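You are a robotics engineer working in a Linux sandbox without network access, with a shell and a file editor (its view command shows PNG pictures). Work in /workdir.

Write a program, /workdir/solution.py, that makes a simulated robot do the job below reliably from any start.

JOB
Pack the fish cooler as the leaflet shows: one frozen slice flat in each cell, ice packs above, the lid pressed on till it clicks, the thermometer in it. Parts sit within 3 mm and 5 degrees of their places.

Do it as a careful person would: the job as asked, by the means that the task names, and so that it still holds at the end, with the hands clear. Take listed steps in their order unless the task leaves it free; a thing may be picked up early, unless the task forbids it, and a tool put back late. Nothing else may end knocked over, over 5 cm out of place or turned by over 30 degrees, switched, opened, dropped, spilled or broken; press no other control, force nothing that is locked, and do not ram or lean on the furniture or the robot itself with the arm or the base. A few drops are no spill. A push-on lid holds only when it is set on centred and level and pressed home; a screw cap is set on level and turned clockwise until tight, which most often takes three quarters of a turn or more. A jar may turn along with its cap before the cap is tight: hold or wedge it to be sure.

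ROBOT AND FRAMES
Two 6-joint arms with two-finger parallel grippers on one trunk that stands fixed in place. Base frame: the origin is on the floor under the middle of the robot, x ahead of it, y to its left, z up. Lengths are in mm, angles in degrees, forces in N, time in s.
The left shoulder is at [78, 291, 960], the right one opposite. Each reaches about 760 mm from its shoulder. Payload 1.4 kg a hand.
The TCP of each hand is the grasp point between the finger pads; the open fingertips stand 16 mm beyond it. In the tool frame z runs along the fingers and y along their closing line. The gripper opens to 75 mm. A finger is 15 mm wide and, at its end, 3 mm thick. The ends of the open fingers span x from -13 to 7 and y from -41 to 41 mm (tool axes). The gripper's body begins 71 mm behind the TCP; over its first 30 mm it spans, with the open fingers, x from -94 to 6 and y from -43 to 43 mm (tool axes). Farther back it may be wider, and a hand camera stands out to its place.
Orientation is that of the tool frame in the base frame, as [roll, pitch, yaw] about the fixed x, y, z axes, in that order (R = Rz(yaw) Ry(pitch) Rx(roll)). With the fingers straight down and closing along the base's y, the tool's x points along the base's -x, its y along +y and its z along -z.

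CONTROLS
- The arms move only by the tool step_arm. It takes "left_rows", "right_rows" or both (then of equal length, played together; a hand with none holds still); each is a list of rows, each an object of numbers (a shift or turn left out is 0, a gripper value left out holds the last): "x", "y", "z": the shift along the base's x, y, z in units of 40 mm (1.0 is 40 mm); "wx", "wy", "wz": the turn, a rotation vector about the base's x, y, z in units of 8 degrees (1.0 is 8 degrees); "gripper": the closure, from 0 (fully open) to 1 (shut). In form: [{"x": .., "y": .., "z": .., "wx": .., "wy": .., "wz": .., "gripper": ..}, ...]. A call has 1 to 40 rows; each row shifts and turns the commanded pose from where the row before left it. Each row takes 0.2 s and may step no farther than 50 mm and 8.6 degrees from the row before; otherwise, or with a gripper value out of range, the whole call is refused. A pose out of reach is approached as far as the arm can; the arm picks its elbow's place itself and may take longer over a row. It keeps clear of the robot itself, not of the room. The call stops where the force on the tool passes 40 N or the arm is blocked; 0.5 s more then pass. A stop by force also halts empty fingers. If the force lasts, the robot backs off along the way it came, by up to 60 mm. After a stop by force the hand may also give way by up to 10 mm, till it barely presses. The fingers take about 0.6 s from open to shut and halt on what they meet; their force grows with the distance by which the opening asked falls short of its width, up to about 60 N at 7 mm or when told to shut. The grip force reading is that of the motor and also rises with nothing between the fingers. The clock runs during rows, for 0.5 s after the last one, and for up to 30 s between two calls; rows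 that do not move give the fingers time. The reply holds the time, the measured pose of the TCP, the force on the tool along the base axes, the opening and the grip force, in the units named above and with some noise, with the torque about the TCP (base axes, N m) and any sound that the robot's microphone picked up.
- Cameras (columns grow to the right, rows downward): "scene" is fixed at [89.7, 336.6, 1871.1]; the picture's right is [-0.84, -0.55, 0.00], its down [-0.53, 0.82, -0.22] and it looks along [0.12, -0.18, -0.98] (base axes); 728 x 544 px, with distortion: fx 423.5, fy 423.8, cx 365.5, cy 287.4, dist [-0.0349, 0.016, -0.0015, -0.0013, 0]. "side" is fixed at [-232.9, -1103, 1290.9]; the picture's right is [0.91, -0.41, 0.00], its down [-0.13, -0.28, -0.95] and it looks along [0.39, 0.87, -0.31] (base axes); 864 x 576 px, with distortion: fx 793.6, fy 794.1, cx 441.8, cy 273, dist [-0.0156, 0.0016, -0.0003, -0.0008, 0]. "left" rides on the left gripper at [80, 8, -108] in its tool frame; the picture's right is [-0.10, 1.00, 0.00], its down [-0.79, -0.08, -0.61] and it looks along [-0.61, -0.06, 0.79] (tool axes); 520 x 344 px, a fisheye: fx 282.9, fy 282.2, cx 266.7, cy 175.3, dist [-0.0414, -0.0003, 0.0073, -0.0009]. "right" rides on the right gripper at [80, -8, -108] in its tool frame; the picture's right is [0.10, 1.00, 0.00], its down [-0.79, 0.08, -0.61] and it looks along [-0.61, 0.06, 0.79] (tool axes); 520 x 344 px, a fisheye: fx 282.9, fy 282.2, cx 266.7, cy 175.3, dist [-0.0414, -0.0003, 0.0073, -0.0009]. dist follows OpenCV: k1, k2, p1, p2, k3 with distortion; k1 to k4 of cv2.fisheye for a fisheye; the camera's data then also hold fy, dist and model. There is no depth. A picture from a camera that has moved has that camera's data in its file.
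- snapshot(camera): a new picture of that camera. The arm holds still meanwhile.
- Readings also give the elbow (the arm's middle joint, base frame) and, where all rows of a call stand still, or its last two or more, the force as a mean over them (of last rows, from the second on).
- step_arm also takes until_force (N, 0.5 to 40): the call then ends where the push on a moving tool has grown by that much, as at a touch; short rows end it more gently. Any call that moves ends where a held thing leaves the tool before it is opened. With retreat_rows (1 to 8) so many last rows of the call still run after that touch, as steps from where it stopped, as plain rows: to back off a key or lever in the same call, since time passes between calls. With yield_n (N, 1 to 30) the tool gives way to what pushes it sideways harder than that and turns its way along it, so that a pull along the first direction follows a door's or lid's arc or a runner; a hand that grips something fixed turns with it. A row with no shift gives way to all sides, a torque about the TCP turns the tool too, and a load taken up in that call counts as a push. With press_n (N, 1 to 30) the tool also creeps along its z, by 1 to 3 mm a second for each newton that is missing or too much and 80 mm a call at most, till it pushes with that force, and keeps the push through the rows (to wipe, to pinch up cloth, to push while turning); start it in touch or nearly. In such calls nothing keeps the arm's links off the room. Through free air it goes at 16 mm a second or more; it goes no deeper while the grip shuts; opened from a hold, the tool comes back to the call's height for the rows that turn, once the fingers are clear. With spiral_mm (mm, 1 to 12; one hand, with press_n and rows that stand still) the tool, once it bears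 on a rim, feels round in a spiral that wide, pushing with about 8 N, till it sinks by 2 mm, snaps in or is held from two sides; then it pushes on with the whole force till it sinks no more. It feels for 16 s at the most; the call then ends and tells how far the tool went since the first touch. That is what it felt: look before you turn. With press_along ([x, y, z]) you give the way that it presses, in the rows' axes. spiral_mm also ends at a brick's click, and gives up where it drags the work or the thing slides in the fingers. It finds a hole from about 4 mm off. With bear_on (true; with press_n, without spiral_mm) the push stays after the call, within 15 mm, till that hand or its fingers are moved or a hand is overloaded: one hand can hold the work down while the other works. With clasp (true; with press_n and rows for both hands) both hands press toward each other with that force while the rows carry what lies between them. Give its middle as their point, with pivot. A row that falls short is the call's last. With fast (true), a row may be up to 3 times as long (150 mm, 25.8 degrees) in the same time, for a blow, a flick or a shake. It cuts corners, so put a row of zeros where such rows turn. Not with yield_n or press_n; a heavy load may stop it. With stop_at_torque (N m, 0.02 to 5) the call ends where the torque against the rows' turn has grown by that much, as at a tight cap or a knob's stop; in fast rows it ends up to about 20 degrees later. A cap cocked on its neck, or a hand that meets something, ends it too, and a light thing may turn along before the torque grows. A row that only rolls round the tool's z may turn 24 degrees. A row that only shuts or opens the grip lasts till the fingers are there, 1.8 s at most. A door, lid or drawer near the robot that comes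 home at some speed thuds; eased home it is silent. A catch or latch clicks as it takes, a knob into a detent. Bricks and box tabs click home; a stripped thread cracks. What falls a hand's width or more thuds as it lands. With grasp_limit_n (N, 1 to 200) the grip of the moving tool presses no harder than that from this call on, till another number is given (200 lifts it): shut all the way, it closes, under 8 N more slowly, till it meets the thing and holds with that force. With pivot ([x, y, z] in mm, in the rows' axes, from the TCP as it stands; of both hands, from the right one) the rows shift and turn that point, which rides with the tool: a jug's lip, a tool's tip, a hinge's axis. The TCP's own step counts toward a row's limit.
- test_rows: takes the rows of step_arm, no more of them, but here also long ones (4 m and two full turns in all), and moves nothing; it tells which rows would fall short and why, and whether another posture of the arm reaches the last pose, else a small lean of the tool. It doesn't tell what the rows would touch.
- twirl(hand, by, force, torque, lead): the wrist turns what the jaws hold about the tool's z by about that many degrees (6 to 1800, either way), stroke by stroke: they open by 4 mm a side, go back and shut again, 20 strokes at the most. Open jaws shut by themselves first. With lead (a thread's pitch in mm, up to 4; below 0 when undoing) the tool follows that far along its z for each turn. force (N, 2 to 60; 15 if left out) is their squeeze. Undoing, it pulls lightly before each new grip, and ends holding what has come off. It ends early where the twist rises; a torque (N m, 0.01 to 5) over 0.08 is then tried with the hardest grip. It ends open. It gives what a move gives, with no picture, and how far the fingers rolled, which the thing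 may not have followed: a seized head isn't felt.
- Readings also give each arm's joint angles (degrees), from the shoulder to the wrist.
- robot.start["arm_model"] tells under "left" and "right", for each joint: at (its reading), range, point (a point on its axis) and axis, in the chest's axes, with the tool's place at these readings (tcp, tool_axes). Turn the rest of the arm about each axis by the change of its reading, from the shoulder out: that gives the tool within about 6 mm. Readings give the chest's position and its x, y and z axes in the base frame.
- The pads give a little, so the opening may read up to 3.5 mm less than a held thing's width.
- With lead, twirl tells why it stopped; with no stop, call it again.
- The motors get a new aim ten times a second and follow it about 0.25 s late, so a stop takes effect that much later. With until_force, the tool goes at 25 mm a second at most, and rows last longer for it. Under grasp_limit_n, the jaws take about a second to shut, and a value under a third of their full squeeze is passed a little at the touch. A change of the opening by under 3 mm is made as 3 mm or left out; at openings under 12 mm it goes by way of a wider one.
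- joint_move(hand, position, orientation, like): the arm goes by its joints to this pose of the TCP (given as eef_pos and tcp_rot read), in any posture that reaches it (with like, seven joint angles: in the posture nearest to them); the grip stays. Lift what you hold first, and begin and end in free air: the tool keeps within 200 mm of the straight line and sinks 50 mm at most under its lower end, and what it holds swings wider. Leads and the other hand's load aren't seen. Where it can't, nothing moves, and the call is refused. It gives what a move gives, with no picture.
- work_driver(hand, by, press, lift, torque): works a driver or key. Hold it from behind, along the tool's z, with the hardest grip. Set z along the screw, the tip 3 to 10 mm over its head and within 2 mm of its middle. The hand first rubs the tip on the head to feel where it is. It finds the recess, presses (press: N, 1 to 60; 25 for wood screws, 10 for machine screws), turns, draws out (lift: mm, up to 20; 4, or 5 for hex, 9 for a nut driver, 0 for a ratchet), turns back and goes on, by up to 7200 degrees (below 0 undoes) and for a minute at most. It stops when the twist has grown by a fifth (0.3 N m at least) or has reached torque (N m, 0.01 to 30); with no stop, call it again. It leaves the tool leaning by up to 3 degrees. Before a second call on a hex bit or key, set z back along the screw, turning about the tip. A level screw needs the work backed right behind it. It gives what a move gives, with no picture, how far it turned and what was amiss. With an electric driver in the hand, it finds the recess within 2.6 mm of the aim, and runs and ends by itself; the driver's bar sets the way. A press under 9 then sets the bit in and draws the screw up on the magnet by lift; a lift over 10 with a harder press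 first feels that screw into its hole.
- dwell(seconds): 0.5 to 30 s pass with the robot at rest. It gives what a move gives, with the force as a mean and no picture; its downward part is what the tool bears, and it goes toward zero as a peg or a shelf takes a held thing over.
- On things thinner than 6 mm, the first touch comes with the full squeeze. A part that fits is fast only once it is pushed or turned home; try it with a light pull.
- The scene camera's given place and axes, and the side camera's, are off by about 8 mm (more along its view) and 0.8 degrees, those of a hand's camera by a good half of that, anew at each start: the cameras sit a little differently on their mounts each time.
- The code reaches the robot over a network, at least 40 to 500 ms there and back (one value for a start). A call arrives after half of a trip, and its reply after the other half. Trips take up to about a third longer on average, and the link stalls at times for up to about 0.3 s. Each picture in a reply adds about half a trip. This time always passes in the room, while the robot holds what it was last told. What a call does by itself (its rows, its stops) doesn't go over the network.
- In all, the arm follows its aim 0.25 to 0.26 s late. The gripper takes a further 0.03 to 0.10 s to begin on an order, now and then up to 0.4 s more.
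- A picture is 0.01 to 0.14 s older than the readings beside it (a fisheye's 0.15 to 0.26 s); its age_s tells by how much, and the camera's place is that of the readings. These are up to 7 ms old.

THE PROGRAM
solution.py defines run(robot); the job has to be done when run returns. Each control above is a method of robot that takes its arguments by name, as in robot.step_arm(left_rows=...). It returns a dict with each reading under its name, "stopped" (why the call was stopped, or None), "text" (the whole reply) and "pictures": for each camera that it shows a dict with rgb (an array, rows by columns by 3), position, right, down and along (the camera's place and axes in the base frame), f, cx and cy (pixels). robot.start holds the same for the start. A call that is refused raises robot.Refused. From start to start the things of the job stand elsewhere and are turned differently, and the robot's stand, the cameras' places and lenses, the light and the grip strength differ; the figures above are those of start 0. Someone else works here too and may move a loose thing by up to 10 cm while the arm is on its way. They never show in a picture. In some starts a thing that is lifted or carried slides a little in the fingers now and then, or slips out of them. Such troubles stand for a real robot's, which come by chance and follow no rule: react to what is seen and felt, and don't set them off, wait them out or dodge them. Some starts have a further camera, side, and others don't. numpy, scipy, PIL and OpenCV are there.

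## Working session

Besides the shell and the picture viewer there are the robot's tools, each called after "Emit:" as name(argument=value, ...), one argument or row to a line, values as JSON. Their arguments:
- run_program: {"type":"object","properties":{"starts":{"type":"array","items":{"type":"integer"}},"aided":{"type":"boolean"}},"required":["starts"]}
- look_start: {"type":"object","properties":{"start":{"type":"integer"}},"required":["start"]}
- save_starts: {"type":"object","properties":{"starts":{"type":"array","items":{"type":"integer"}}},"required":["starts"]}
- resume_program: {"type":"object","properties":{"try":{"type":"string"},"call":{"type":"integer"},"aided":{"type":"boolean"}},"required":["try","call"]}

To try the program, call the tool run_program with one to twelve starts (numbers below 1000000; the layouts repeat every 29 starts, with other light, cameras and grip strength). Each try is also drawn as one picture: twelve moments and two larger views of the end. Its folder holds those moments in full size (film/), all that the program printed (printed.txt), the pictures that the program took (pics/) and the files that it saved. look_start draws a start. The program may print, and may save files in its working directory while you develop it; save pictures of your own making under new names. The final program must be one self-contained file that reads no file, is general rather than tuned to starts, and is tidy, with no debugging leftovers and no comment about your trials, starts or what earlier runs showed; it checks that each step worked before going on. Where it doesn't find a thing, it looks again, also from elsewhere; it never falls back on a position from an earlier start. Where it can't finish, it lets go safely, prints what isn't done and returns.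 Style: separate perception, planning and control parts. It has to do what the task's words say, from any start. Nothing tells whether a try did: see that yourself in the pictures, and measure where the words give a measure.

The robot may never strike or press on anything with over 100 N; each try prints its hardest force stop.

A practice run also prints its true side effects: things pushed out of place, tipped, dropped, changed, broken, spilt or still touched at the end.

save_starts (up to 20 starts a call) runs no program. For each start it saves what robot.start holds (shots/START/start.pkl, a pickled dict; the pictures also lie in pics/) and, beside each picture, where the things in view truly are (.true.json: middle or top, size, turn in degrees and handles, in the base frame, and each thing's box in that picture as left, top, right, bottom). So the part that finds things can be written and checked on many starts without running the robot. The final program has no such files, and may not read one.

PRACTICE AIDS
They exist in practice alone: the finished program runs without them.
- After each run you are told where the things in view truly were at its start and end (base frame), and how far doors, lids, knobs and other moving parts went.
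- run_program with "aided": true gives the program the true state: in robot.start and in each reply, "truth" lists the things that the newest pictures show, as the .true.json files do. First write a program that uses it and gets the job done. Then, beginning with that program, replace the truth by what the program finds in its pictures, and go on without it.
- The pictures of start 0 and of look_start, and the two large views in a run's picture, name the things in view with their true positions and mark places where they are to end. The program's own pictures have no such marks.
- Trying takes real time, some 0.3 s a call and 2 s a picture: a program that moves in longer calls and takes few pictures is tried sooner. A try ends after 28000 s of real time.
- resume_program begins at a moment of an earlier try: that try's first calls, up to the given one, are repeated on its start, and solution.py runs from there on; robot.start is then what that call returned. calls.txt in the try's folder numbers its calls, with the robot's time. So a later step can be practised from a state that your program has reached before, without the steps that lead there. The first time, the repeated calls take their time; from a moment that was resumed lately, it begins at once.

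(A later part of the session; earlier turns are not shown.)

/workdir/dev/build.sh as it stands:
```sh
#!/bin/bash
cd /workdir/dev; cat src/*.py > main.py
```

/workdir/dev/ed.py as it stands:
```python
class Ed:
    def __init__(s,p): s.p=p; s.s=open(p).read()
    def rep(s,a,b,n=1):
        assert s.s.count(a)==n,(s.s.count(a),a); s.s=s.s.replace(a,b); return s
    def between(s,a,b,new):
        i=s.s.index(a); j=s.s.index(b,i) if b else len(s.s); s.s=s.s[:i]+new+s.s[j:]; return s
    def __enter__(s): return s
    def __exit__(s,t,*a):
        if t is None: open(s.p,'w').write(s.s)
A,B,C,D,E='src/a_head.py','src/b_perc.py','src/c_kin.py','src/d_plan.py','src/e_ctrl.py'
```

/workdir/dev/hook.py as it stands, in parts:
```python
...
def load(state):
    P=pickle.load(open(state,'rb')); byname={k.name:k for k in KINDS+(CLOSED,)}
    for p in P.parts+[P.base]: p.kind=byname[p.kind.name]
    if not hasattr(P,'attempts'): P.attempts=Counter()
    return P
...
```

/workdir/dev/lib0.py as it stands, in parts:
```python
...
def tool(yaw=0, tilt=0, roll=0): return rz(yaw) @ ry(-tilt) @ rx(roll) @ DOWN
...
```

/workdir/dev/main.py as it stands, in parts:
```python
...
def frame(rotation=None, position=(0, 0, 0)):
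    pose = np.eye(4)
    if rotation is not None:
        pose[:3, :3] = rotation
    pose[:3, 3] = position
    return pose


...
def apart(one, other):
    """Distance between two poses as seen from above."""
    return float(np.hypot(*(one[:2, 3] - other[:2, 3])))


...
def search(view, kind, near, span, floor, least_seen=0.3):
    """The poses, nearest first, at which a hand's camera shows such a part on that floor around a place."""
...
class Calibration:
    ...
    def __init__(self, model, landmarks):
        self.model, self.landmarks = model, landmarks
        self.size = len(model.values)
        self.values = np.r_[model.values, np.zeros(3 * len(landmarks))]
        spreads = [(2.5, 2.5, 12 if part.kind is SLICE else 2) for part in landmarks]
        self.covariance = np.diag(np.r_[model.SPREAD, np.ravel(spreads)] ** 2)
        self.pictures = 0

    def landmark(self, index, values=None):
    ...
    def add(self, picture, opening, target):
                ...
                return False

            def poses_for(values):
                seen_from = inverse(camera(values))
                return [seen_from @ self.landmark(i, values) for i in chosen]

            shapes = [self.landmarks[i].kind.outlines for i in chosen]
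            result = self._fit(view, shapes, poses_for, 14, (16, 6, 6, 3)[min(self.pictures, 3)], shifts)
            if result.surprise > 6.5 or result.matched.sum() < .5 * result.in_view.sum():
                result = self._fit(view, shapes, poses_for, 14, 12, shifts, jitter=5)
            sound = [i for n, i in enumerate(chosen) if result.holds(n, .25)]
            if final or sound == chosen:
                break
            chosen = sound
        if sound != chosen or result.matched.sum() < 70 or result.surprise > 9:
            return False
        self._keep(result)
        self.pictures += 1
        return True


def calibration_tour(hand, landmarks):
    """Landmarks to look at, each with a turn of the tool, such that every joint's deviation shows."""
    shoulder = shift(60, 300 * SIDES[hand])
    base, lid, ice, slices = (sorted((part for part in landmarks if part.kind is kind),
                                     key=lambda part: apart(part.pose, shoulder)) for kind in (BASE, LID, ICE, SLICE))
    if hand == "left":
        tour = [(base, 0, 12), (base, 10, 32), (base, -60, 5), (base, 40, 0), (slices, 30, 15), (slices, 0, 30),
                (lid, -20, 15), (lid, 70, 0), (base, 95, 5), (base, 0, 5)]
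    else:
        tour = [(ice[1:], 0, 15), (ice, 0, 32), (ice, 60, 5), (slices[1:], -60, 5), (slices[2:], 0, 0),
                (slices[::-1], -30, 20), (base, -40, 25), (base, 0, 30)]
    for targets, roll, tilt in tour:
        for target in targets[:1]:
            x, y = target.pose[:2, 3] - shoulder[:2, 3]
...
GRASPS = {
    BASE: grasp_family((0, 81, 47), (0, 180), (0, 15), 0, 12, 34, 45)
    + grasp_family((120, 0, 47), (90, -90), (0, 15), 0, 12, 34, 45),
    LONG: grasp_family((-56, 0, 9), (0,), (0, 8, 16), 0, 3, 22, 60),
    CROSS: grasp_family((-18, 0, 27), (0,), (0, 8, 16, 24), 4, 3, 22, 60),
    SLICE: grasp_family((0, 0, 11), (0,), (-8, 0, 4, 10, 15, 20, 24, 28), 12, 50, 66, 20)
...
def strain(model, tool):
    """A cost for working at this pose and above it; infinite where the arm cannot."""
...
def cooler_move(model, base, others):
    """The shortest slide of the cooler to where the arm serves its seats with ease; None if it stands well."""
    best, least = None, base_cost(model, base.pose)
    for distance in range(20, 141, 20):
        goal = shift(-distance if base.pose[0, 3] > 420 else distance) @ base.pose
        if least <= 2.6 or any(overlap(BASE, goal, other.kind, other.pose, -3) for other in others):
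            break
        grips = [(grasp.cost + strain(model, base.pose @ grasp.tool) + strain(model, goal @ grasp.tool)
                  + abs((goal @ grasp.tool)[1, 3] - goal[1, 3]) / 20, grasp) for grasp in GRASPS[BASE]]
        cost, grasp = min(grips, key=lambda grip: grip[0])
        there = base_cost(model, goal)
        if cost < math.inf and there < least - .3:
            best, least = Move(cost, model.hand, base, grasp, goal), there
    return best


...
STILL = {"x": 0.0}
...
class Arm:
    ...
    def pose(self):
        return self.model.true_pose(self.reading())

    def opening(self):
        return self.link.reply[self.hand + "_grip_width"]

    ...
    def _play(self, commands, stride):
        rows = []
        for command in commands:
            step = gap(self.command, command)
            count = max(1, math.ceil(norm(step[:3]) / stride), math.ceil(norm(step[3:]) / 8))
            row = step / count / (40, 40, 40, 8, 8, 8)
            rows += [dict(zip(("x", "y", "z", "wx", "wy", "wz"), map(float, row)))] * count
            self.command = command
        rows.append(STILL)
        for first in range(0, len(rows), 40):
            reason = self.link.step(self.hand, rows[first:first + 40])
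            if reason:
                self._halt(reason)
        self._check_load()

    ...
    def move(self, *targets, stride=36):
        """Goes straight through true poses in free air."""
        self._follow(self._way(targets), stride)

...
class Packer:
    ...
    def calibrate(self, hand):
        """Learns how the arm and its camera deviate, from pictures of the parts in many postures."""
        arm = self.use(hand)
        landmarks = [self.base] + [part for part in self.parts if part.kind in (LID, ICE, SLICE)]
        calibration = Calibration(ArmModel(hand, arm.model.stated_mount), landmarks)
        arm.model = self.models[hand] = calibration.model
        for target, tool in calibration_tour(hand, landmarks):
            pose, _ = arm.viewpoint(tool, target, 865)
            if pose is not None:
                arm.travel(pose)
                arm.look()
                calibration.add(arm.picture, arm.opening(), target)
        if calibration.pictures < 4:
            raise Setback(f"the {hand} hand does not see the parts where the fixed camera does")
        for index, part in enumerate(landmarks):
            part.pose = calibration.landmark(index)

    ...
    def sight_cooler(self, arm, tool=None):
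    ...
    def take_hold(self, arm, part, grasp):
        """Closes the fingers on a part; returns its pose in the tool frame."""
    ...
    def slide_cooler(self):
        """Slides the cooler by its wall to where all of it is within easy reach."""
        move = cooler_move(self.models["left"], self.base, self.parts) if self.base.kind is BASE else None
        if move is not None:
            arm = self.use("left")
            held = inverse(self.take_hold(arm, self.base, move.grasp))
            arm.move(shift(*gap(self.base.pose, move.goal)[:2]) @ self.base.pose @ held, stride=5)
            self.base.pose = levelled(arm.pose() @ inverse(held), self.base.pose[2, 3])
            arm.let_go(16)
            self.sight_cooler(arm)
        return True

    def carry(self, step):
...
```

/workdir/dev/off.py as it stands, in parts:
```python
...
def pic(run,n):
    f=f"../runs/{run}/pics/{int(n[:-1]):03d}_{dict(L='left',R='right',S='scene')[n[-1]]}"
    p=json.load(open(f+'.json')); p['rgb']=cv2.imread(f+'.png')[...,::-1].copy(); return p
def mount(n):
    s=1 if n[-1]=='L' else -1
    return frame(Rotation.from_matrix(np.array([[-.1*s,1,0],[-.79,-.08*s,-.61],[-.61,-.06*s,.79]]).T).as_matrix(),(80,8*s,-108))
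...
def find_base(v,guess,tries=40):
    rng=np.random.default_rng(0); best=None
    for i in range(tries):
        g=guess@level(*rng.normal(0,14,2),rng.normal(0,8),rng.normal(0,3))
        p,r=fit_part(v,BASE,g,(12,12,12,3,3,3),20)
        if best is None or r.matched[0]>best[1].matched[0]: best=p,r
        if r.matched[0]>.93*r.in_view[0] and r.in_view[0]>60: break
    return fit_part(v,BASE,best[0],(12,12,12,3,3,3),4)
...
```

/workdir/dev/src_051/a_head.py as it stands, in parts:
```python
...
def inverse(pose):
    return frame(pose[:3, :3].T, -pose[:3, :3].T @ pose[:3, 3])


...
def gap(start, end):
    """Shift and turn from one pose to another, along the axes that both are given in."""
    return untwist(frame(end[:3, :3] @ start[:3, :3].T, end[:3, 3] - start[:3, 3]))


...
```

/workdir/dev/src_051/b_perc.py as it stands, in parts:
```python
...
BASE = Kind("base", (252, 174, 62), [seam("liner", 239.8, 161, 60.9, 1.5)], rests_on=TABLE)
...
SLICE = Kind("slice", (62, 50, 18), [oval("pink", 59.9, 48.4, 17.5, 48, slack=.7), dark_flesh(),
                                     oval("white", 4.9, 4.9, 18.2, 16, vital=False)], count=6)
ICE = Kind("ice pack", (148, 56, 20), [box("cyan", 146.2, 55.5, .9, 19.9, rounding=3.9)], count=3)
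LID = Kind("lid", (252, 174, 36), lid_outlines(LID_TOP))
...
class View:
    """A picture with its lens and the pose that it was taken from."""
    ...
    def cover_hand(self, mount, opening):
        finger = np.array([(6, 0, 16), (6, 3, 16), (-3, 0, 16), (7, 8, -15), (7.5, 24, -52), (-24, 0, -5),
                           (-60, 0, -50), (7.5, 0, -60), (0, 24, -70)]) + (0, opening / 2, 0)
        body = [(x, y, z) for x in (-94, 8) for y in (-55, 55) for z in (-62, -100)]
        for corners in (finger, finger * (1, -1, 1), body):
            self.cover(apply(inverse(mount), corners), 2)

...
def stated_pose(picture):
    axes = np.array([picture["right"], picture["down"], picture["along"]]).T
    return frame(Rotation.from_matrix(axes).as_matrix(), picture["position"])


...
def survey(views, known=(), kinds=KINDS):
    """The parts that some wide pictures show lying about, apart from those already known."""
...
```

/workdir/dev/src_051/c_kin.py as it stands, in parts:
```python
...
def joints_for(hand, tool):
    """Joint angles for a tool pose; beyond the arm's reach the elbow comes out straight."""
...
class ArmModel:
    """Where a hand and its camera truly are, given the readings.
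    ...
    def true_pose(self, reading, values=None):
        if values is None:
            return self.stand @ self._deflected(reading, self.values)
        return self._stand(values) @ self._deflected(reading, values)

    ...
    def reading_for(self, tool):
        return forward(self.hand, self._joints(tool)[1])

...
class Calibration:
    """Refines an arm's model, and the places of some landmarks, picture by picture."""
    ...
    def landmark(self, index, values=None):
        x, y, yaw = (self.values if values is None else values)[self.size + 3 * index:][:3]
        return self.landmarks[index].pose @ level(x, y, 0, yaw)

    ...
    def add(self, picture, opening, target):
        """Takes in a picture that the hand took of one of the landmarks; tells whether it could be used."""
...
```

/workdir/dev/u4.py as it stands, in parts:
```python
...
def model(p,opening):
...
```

```bash
cd /workdir/dev; export OMP_NUM_THREADS=1 OPENBLAS_NUM_THREADS=1; sed -n 20,36p ../runs/051_start1123/calls.txt | cut -c1-200; cat > z56.py <<'EOF'
from off import *
import pickle,copy,sys,time
run='051_start1123'
parts=survey([View(pic(run,n)) for n in('0S','4S','8S')])
base=next(p for p in parts if p.kind is BASE); parts.remove(base)
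L=[base]+[p for p in parts if p.kind in(LID,ICE,SLICE)]
cal=Calibration(ArmModel('left',mount('0L')),L)
for n in (54,51,46,43,40,38,35): cal.add(pic(run,f'{n}L'),75,base)
m=cal.model; B=cal.landmark(0); prev=None
for n in (29,32,35,38,56,61):
    p=pic(run,f'{n}L'); rd=stated_pose(p)@inverse(m.stated_mount); tool=m.true_pose(rd); v=View(p,tool@m.mount()); v.cover_hand(m.mount(),75 if n<60 else 34)
    q,r=find_base(v,B); seen=B@inverse(q)@tool
    print(n,'age',p['age_s'],'tool',tool[:3,3],'j',joints_for('left',rd),r.matched,r.in_view,'truly off by',gap(tool,seen),'dj',joints_for('left',m.reading_for(seen))-joints_for('left',rd))
EOF
python3 z56.py | cut -c1-260; grep -n "JOINT_RANGE =" -A2 src/*.py
```

```text
20 60.1 s step_arm
21 60.2 s snapshot
22 68.0 s step_arm
23 68.0 s snapshot
24 73.5 s step_arm
25 73.6 s snapshot
26 80.7 s step_arm
27 80.8 s snapshot
28 85.3 s step_arm
29 85.4 s snapshot
30 91.2 s step_arm
31 91.3 s snapshot
32 96.6 s step_arm
33 96.7 s snapshot
34 102.0 s step_arm
35 102.1 s snapshot
36 106.4 s step_arm
29 age 0.176 tool [527.7 402.3 943.7] j [11.  56.8 13.3 98.8  2.1  9.4] [125.] [125.] truly off by [ 8.5  3.7 15.7  0.6 -3.   0.1] dj [  0.2   3.4 -10.2   3.8   0.1   0.1]
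32 age 0.196 tool [472.9 340.7 876.4] j [ 3.4 22.7 88.8 43.4 -4.3 -5.2] [143.] [143.] truly off by [-15.5   0.2 -16.   -0.4   2.9   0.2] dj [ 0.3  0.4  2.6 -0.   0.2  0. ]
35 age 0.19 tool [474.7 365.6 918. ] j [ 4.1 43.4 44.1 95.2  4.  64. ] [157.] [157.] truly off by [-0.   1.5 -0.5 -0.2 -0.2 -0. ] dj [ 0.3 -0.2  0.4 -0.3  0.2  0.3]
38 age 0.167 tool [476.6 341.1 879.7] j [  7.7  53.1  36.7  96.2   0.  -31.9] [131.] [131.] truly off by [ 0.3 -1.  -0.2  0.1 -0.  -0.1] dj [-0.1 -0.   0.  -0.1 -0.1 -0.1]
56 age 0.192 tool [413.1 520.9 874.1] j [29.6 40.6 58.3 76.4 -1.7 -0.8] [100.] [100.] truly off by [-1.4  1.1  2.4 -0.3  0.5 -0.1] dj [ 0.2  0.4 -1.2  1.4  0.   0.3]
61 age 0.193 tool [488.6 382.  904.8] j [ 3.5 42.4 49.5 92.6 -1.3 97.9] [151.] [151.] truly off by [ 0.6  2.1  0.1 -0.1  0.2  0.2] dj [ 0.3  0.6 -1.   0.7  0.1  0.1]
src/c_kin.py:9:JOINT_RANGE = np.array([(-140, 140), (-80, 110), (14, 156), (-70, 98), (-80, 80), (-113, 113)])
src/c_kin.py-10-
src/c_kin.py-11-
```

```bash
cd /workdir/dev; export OMP_NUM_THREADS=1 OPENBLAS_NUM_THREADS=1; cat > z57.py <<'EOF'
import re,glob,pickle
from main import *
np.set_printoptions(precision=0,suppress=True,linewidth=200)
rows=[]
for run in sorted(glob.glob('../runs/0[345]*_start*/log.txt')):
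    n=None; prev=None; hand=None
    for l in open(run):
        m=re.search(r'PIC (\d+) (left|right) calibrate',l)
        if m: n=int(m[1]); hand=m[2]
        m=re.search(r'cal (True|False) (\d+)/(\d+) s([\d.]+)',l)
        if m:
            try: d=pickle.load(open(run[:-7]+f'raw/{n:03d}.pkl','rb'))
            except Exception: continue
            r=d['reply']; j=np.array(r[hand+'_joint angles']); rd=stated_pose(d['pic'])@inverse(d['model'].stated_mount)
            last=frame(Rotation.from_euler('xyz',r[hand+'_tcp_rot'],degrees=True).as_matrix(),r[hand+'_eef_pos'])
            rows.append((run[8:-8],n,hand,m[1],int(m[2]),int(m[3]),float(m[4]),joints_for(hand,rd),apart(rd,last),prev)); prev=joints_for(hand,rd)[2]
        if 'CAL left' in l: break
print(len(rows),'moved between reply and picture: percentiles',np.percentile([r[8] for r in rows],[50,90,99,100])*10,'x0.1mm')
print('elbow<20:',sum(r[7][2]<20 for r in rows))
for r in rows:
    if r[6]>5 or r[7][2]<18 or r[8]>1.5 or (r[3]=='False' and r[5]>150): print(*r[:8],'%.1f'%r[8],'prev elbow %.0f'%(r[9] or 0))
EOF
python3 z57.py | cut -c1-150 | tail -50
```

```text
049_start301 18 left True 118 154 1.2 [ -16.   26.   75.   80.   -3. -101.] 2.4 prev elbow 26
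049_start306 16 left True 88 88 1.0 [35. 63. 19. 84.  5. 22.] 1.8 prev elbow 120
049_start306 17 left True 77 81 2.1 [ 39.  60.  27.  94.  -0. -64.] 2.0 prev elbow 19
049_start306 18 left True 249 249 1.8 [  4.  39.  49.  93.  -5. -91.] 1.7 prev elbow 27
049_start308 11 left True 176 176 1.9 [-6. 42. 53. 81.  5. 62.] 1.7 prev elbow 84
049_start308 14 left True 610 618 1.3 [-40.  20.  92.  37.   1.  -1.] 1.7 prev elbow 66
049_start308 16 left True 88 88 0.5 [ 37.  48.  49.  82.  -0. -56.] 1.9 prev elbow 29
049_start308 17 left True 156 156 3.9 [ -13.   48.   39.   93.   -4. -100.] 1.9 prev elbow 49
049_start308 18 left True 616 616 3.7 [-8. 62. 18. 95.  0.  0.] 0.3 prev elbow 39
049_start311 7 right True 622 637 3.5 [45. 62. 17. 85. 12. 35.] 0.2 prev elbow 36
049_start311 15 left True 75 77 2.4 [ 37.  58.  31.  94.  -1. -61.] 1.7 prev elbow 31
049_start311 16 left True 157 157 2.1 [ -3.  41.  51.  91.  -5. -96.] 1.7 prev elbow 31
049_start314 18 left True 182 182 1.2 [-14.  55.  30.  97.  -4. -97.] 1.7 prev elbow 33
049_start316 12 left True 170 175 1.5 [-23.  66.  15.  96.   5.  61.] 2.5 prev elbow 70
049_start316 15 left True 619 619 2.4 [-51.  43.  55.  50.   1.  -1.] 2.3 prev elbow 33
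049_start316 17 left True 85 88 2.1 [  9.  61.  25.  94.   0. -70.] 2.2 prev elbow 20
049_start316 18 left True 186 206 2.6 [ -29.   55.   29.   95.   -4. -100.] 2.2 prev elbow 25
049_start318 12 left True 153 153 1.3 [-19.  23.  79.  76.   6.  70.] 1.6 prev elbow 124
049_start318 17 left True 84 84 1.5 [ 30.  31.  77.  73.   1. -65.] 1.6 prev elbow 86
049_start318 18 left True 155 155 1.7 [ -35.   30.   64.   87.   -3. -101.] 1.8 prev elbow 77
049_start320 17 left False 50 88 0.9 [ 36.  60.  26.  95.  -1. -74.] 1.6 prev elbow 41
049_start320 18 left True 174 174 2.3 [  -2.   10.   86.   86.   -5. -101.] 1.6 prev elbow 26
049_start324 7 right True 516 522 5.4 [28. 37. 66. 61.  9. 37.] 1.4 prev elbow 59
049_start324 12 left True 214 219 1.7 [-17.  49.  42.  89.   5.  58.] 1.8 prev elbow 63
049_start324 17 left True 86 86 2.1 [ 27.  58.  30.  94.  -0. -60.] 1.9 prev elbow 30
050_start306 16 left True 88 88 1.2 [35. 64. 15. 86.  5. 22.] 0.8 prev elbow 121
050_start306 17 left True 75 75 2.3 [ 39.  60.  26.  94.  -1. -64.] 2.3 prev elbow 15
050_start306 18 left True 234 234 3.0 [  4.  39.  49.  92.  -4. -91.] 2.0 prev elbow 26
050_start308 10 left True 474 474 3.3 [-10.  24.  85.  40.  -5. -10.] 1.8 prev elbow 33
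050_start308 11 left True 174 174 1.7 [-6. 43. 52. 82.  5. 62.] 1.6 prev elbow 85
050_start308 16 left True 88 88 1.4 [ 37.  48.  49.  82.  -0. -56.] 1.9 prev elbow 28
050_start308 17 left True 143 156 2.4 [-13.  48.  38.  93.  -4. -99.] 2.3 prev elbow 49
050_start308 18 left True 630 632 4.0 [-8. 63. 15. 97.  1.  0.] 0.4 prev elbow 38
050_start311 7 right True 620 636 3.2 [45. 63. 15. 86. 12. 35.] 0.5 prev elbow 35
050_start311 15 left True 75 77 2.3 [ 37.  59.  30.  95.  -1. -61.] 1.5 prev elbow 31
050_start311 16 left True 155 157 2.1 [ -3.  41.  51.  91.  -5. -96.] 1.8 prev elbow 30
050_start314 17 left False 68 88 1.7 [ 23.  58.  32.  92.  -0. -67.] 1.7 prev elbow 24
050_start314 18 left True 184 184 0.9 [-14.  54.  30.  97.  -5. -97.] 1.7 prev elbow 32
050_start316 10 left True 659 662 1.2 [-29.  58.  17.  93.  -0.  -5.] 1.1 prev elbow 53
050_start316 12 left True 174 179 1.7 [-23.  66.  15.  97.   5.  61.] 2.4 prev elbow 70
050_start316 15 left True 618 623 2.3 [-51.  43.  55.  50.   1.  -0.] 2.2 prev elbow 35
050_start316 17 left True 85 88 2.1 [  9.  60.  26.  93.   0. -70.] 2.5 prev elbow 18
050_start316 18 left True 154 154 3.1 [ -29.   55.   29.   95.   -4. -100.] 2.2 prev elbow 26
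050_start318 17 left True 84 84 1.1 [ 30.  31.  77.  73.   1. -65.] 1.7 prev elbow 87
050_start318 18 left True 154 155 1.8 [ -35.   30.   64.   87.   -3. -102.] 1.9 prev elbow 77
050_start320 18 left True 222 248 2.8 [  -3.   10.   86.   86.   -5. -101.] 1.6 prev elbow 28
050_start324 10 left True 292 646 5.4 [-26.  53.  26.  89.  -0.  -4.] 0.9 prev elbow 19
050_start324 12 left True 216 219 1.8 [-17.  49.  41.  89.   5.  58.] 1.9 prev elbow 62
050_start324 17 left True 86 86 2.4 [ 27.  59.  29.  94.  -0. -61.] 1.9 prev elbow 30
050_start324 18 left True 113 140 0.9 [-19.  54.  35.  92.  -4. -98.] 3.3 prev elbow 29
```

```bash
cd /workdir/dev; export OMP_NUM_THREADS=1 OPENBLAS_NUM_THREADS=1; python3 - <<'EOF'
from ed import *
with Ed(C) as e:
    e.rep('''        self.pictures = 0
''','''        self.pictures = self.agreeing = 0       # how many were taken in, and how many of them as expected
''')
    e.rep('''            if result.surprise > 6.5 or result.matched.sum() < .5 * result.in_view.sum():
                result =''','''            agrees = result.surprise <= 6.5 and result.matched.sum() >= .5 * result.in_view.sum()
            if not agrees:
                result =''')
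    e.rep('''        self.pictures += 1
        return True

''','''        self.pictures += 1
        self.agreeing += int(agrees)
        return True


def best_calibration(calibration, shots):
    """A bad picture at the beginning misleads a calibration: if many disagree, they are tried in other orders."""
    middle = len(shots) // 2
    for order in (shots[::-1], shots[middle:] + shots[:middle]):
        if calibration.agreeing < .75 * len(shots):
            other = Calibration(ArmModel(calibration.model.hand, calibration.model.stated_mount), calibration.landmarks)
            for shot in order:
                other.add(*shot)
            calibration = other if other.agreeing > calibration.agreeing else calibration
    return calibration

''')
with Ed(D) as e:
    e.rep('''        grips = [(grasp.cost + strain(model, base.pose @ grasp.tool) + strain(model, goal @ grasp.tool)
                  + abs((goal @ grasp.tool)[1, 3] - goal[1, 3]) / 20, grasp) for grasp in GRASPS[BASE]]''',
'''        grips = [(grasp.cost + 2 * model.setbacks[grasp] + abs((goal @ grasp.tool)[1, 3] - goal[1, 3]) / 20
                  + strain(model, base.pose @ grasp.tool) + strain(model, goal @ grasp.tool), grasp)
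                 for grasp in GRASPS[BASE]]''')
with Ed(E) as e:
    e.rep('''        rows.append(STILL)
''','''        rows += [STILL] * (3 if len(rows) > 8 else 1)       # after a long way the arm takes longer to come to rest
''')
    e.rep('''        calibration = Calibration(ArmModel(hand, arm.model.stated_mount), landmarks)
        arm.model = self.models[hand] = calibration.model
''','''        calibration, shots = Calibration(ArmModel(hand, arm.model.stated_mount), landmarks), []
        arm.model = calibration.model
''')
    e.rep('''                calibration.add(arm.picture, arm.opening(), target)
        if calibration.pictures < 4:
''','''                shots.append((arm.picture, arm.opening(), target))
                calibration.add(*shots[-1])
        calibration = best_calibration(calibration, shots)
        arm.model = self.models[hand] = calibration.model
        if calibration.agreeing < 4:
''')
    e.rep('''            held = inverse(self.take_hold(arm, self.base, move.grasp))
''','''            try:
                held = inverse(self.take_hold(arm, self.base, move.grasp))
            except Setback:
                arm.model.setbacks[move.grasp] += 1
                self.sight_cooler(arm)
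                raise
''')
EOF
bash build.sh; awk 'length>120' main.py; cat > z58.py <<'EOF'
from off import *
import glob,os,time,sys
from multiprocessing import Pool
def work(run):
    t=time.process_time()
    fs=sorted(os.path.basename(f)[:-4] for f in glob.glob(f'../runs/{run}/pics/*.png'))
    ns=[f'{int(f.split("_")[0])}{f.split("_")[1][0].upper()}' for f in fs if 'side' not in f and int(f.split('_')[0])<70]
    parts=survey([View(pic(run,n)) for n in [n for n in ns if n[-1]=='S'][:3]])
    base=next(p for p in parts if p.kind is BASE); parts.remove(base); ns=[n for n in ns if n[-1]!='S' and n[:-1]!='0']
    k=next(i for i,n in enumerate(ns) if n[-1]=='L'); out=run
    for hand,names in (('right',ns[:k]),('left',[n for n in ns[k:] if n[-1]=='L'][:10])):
        L=[base]+[p for p in parts if p.kind in(LID,ICE,SLICE)]
        cal=Calibration(ArmModel(hand,mount(names[0])),L); tour=list(calibration_tour(hand,L))
        shots=[(pic(run,n),75,tour[0][0] if i==0 else base) for i,n in enumerate(names)]
        for s in shots: cal.add(*s)
        b=best_calibration(cal,shots); out+=f' | {hand} {len(shots)}: {cal.pictures}/{cal.agreeing}'+('' if b is cal else f' -> {b.pictures}/{b.agreeing} dv {(b.values-cal.values)[:6]}')
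        for i,p in enumerate(L): p.pose=b.landmark(i)
    return out+' %.0fs'%(time.process_time()-t)
runs=['051_start1123']+[os.path.basename(r) for r in sorted(glob.glob('../runs/051_*')) if '1123' not in r]
with Pool(4) as P:
    for r in P.imap(work,runs): print(r,flush=True)
EOF
time timeout 420 python3 z58.py
```

```text
051_start1123 | right 6: 6/6 | left 10: 8/2 -> 8/7 dv [-2.1 -2.3 -4.9  6.2 -1.6 -1.8] 63s
051_start1102 | right 8: 8/8 | left 10: 10/10 25s
051_start1103 | right 8: 8/8 | left 10: 10/10 32s
051_start1105 | right 8: 8/8 | left 10: 10/10 24s
051_start1109 | right 8: 8/8 | left 10: 10/10 24s
051_start1113 | right 8: 8/8 | left 10: 10/10 26s
051_start1119 | right 6: 6/6 | left 10: 10/10 23s
051_start1120 | right 7: 7/7 | left 10: 10/10 24s
051_start1121 | right 8: 8/8 | left 10: 10/10 23s
051_start1125 | right 8: 8/8 | left 10: 10/10 24s
051_start1127 | right 8: 8/8 | left 10: 10/10 24s
051_start1129 | right 8: 8/8 | left 10: 9/9 24s
real	2m56.785s
user	5m34.865s
sys	0m2.900s
```

```bash
cd /workdir/dev; export OMP_NUM_THREADS=1 OPENBLAS_NUM_THREADS=1; cat > z59.py <<'EOF'
import hook,pickle
from main import *
from unittest.mock import MagicMock
import glob
P=hook.load(sorted(glob.glob('../runs/050_start311/state_*.pkl'),key=lambda s:int(s.split('_')[-1][:-4]))[0])
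for k in range(3):
    m=cooler_move(P.models['left'],P.base,P.parts); print(m and (round(m.cost,1),m.goal[:2,3].round(),(P.base.pose@m.grasp.tool)[:3,3].round(),m.grasp.tilt))
    if m: P.models['left'].setbacks[m.grasp]+=1
EOF
python3 z59.py; cp main.py /workdir/solution.py; cp main.py /tmp/main_052.py; cp -r src src_052; python3 -c "import ast;ast.parse(open('/workdir/solution.py').read())"; sed -n '/    def calibrate/,/    def prepare/p;/    def slide_cooler/,/    def carry/p' /workdir/solution.py
```

```text
(np.float64(0.2), array([536., 294.]), array([495., 298., 803.]), 0)
(np.float64(0.3), array([536., 294.]), array([495., 301., 803.]), 0)
(np.float64(2.0), array([536., 294.]), array([495., 297., 803.]), 15)
    def calibrate(self, hand):
        """Learns how the arm and its camera deviate, from pictures of the parts in many postures."""
        arm = self.use(hand)
        landmarks = [self.base] + [part for part in self.parts if part.kind in (LID, ICE, SLICE)]
        calibration, shots = Calibration(ArmModel(hand, arm.model.stated_mount), landmarks), []
        arm.model = calibration.model
        for target, tool in calibration_tour(hand, landmarks):
            pose, _ = arm.viewpoint(tool, target, 865)
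            if pose is not None:
                arm.travel(pose)
                arm.look()
                shots.append((arm.picture, arm.opening(), target))
                calibration.add(*shots[-1])
        calibration = best_calibration(calibration, shots)
        arm.model = self.models[hand] = calibration.model
        if calibration.agreeing < 4:
            raise Setback(f"the {hand} hand does not see the parts where the fixed camera does")
        for index, part in enumerate(landmarks):
            part.pose = calibration.landmark(index)

    def prepare(self):
    def slide_cooler(self):
        """Slides the cooler by its wall to where all of it is within easy reach."""
        move = cooler_move(self.models["left"], self.base, self.parts) if self.base.kind is BASE else None
        if move is not None:
            arm = self.use("left")
            try:
                held = inverse(self.take_hold(arm, self.base, move.grasp))
            except Setback:
                arm.model.setbacks[move.grasp] += 1
                self.sight_cooler(arm)
                raise
            arm.move(shift(*gap(self.base.pose, move.goal)[:2]) @ self.base.pose @ held, stride=5)
            self.base.pose = levelled(arm.pose() @ inverse(held), self.base.pose[2, 3])
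            arm.let_go(16)
            self.sight_cooler(arm)
        return True

    def carry(self, step):
```

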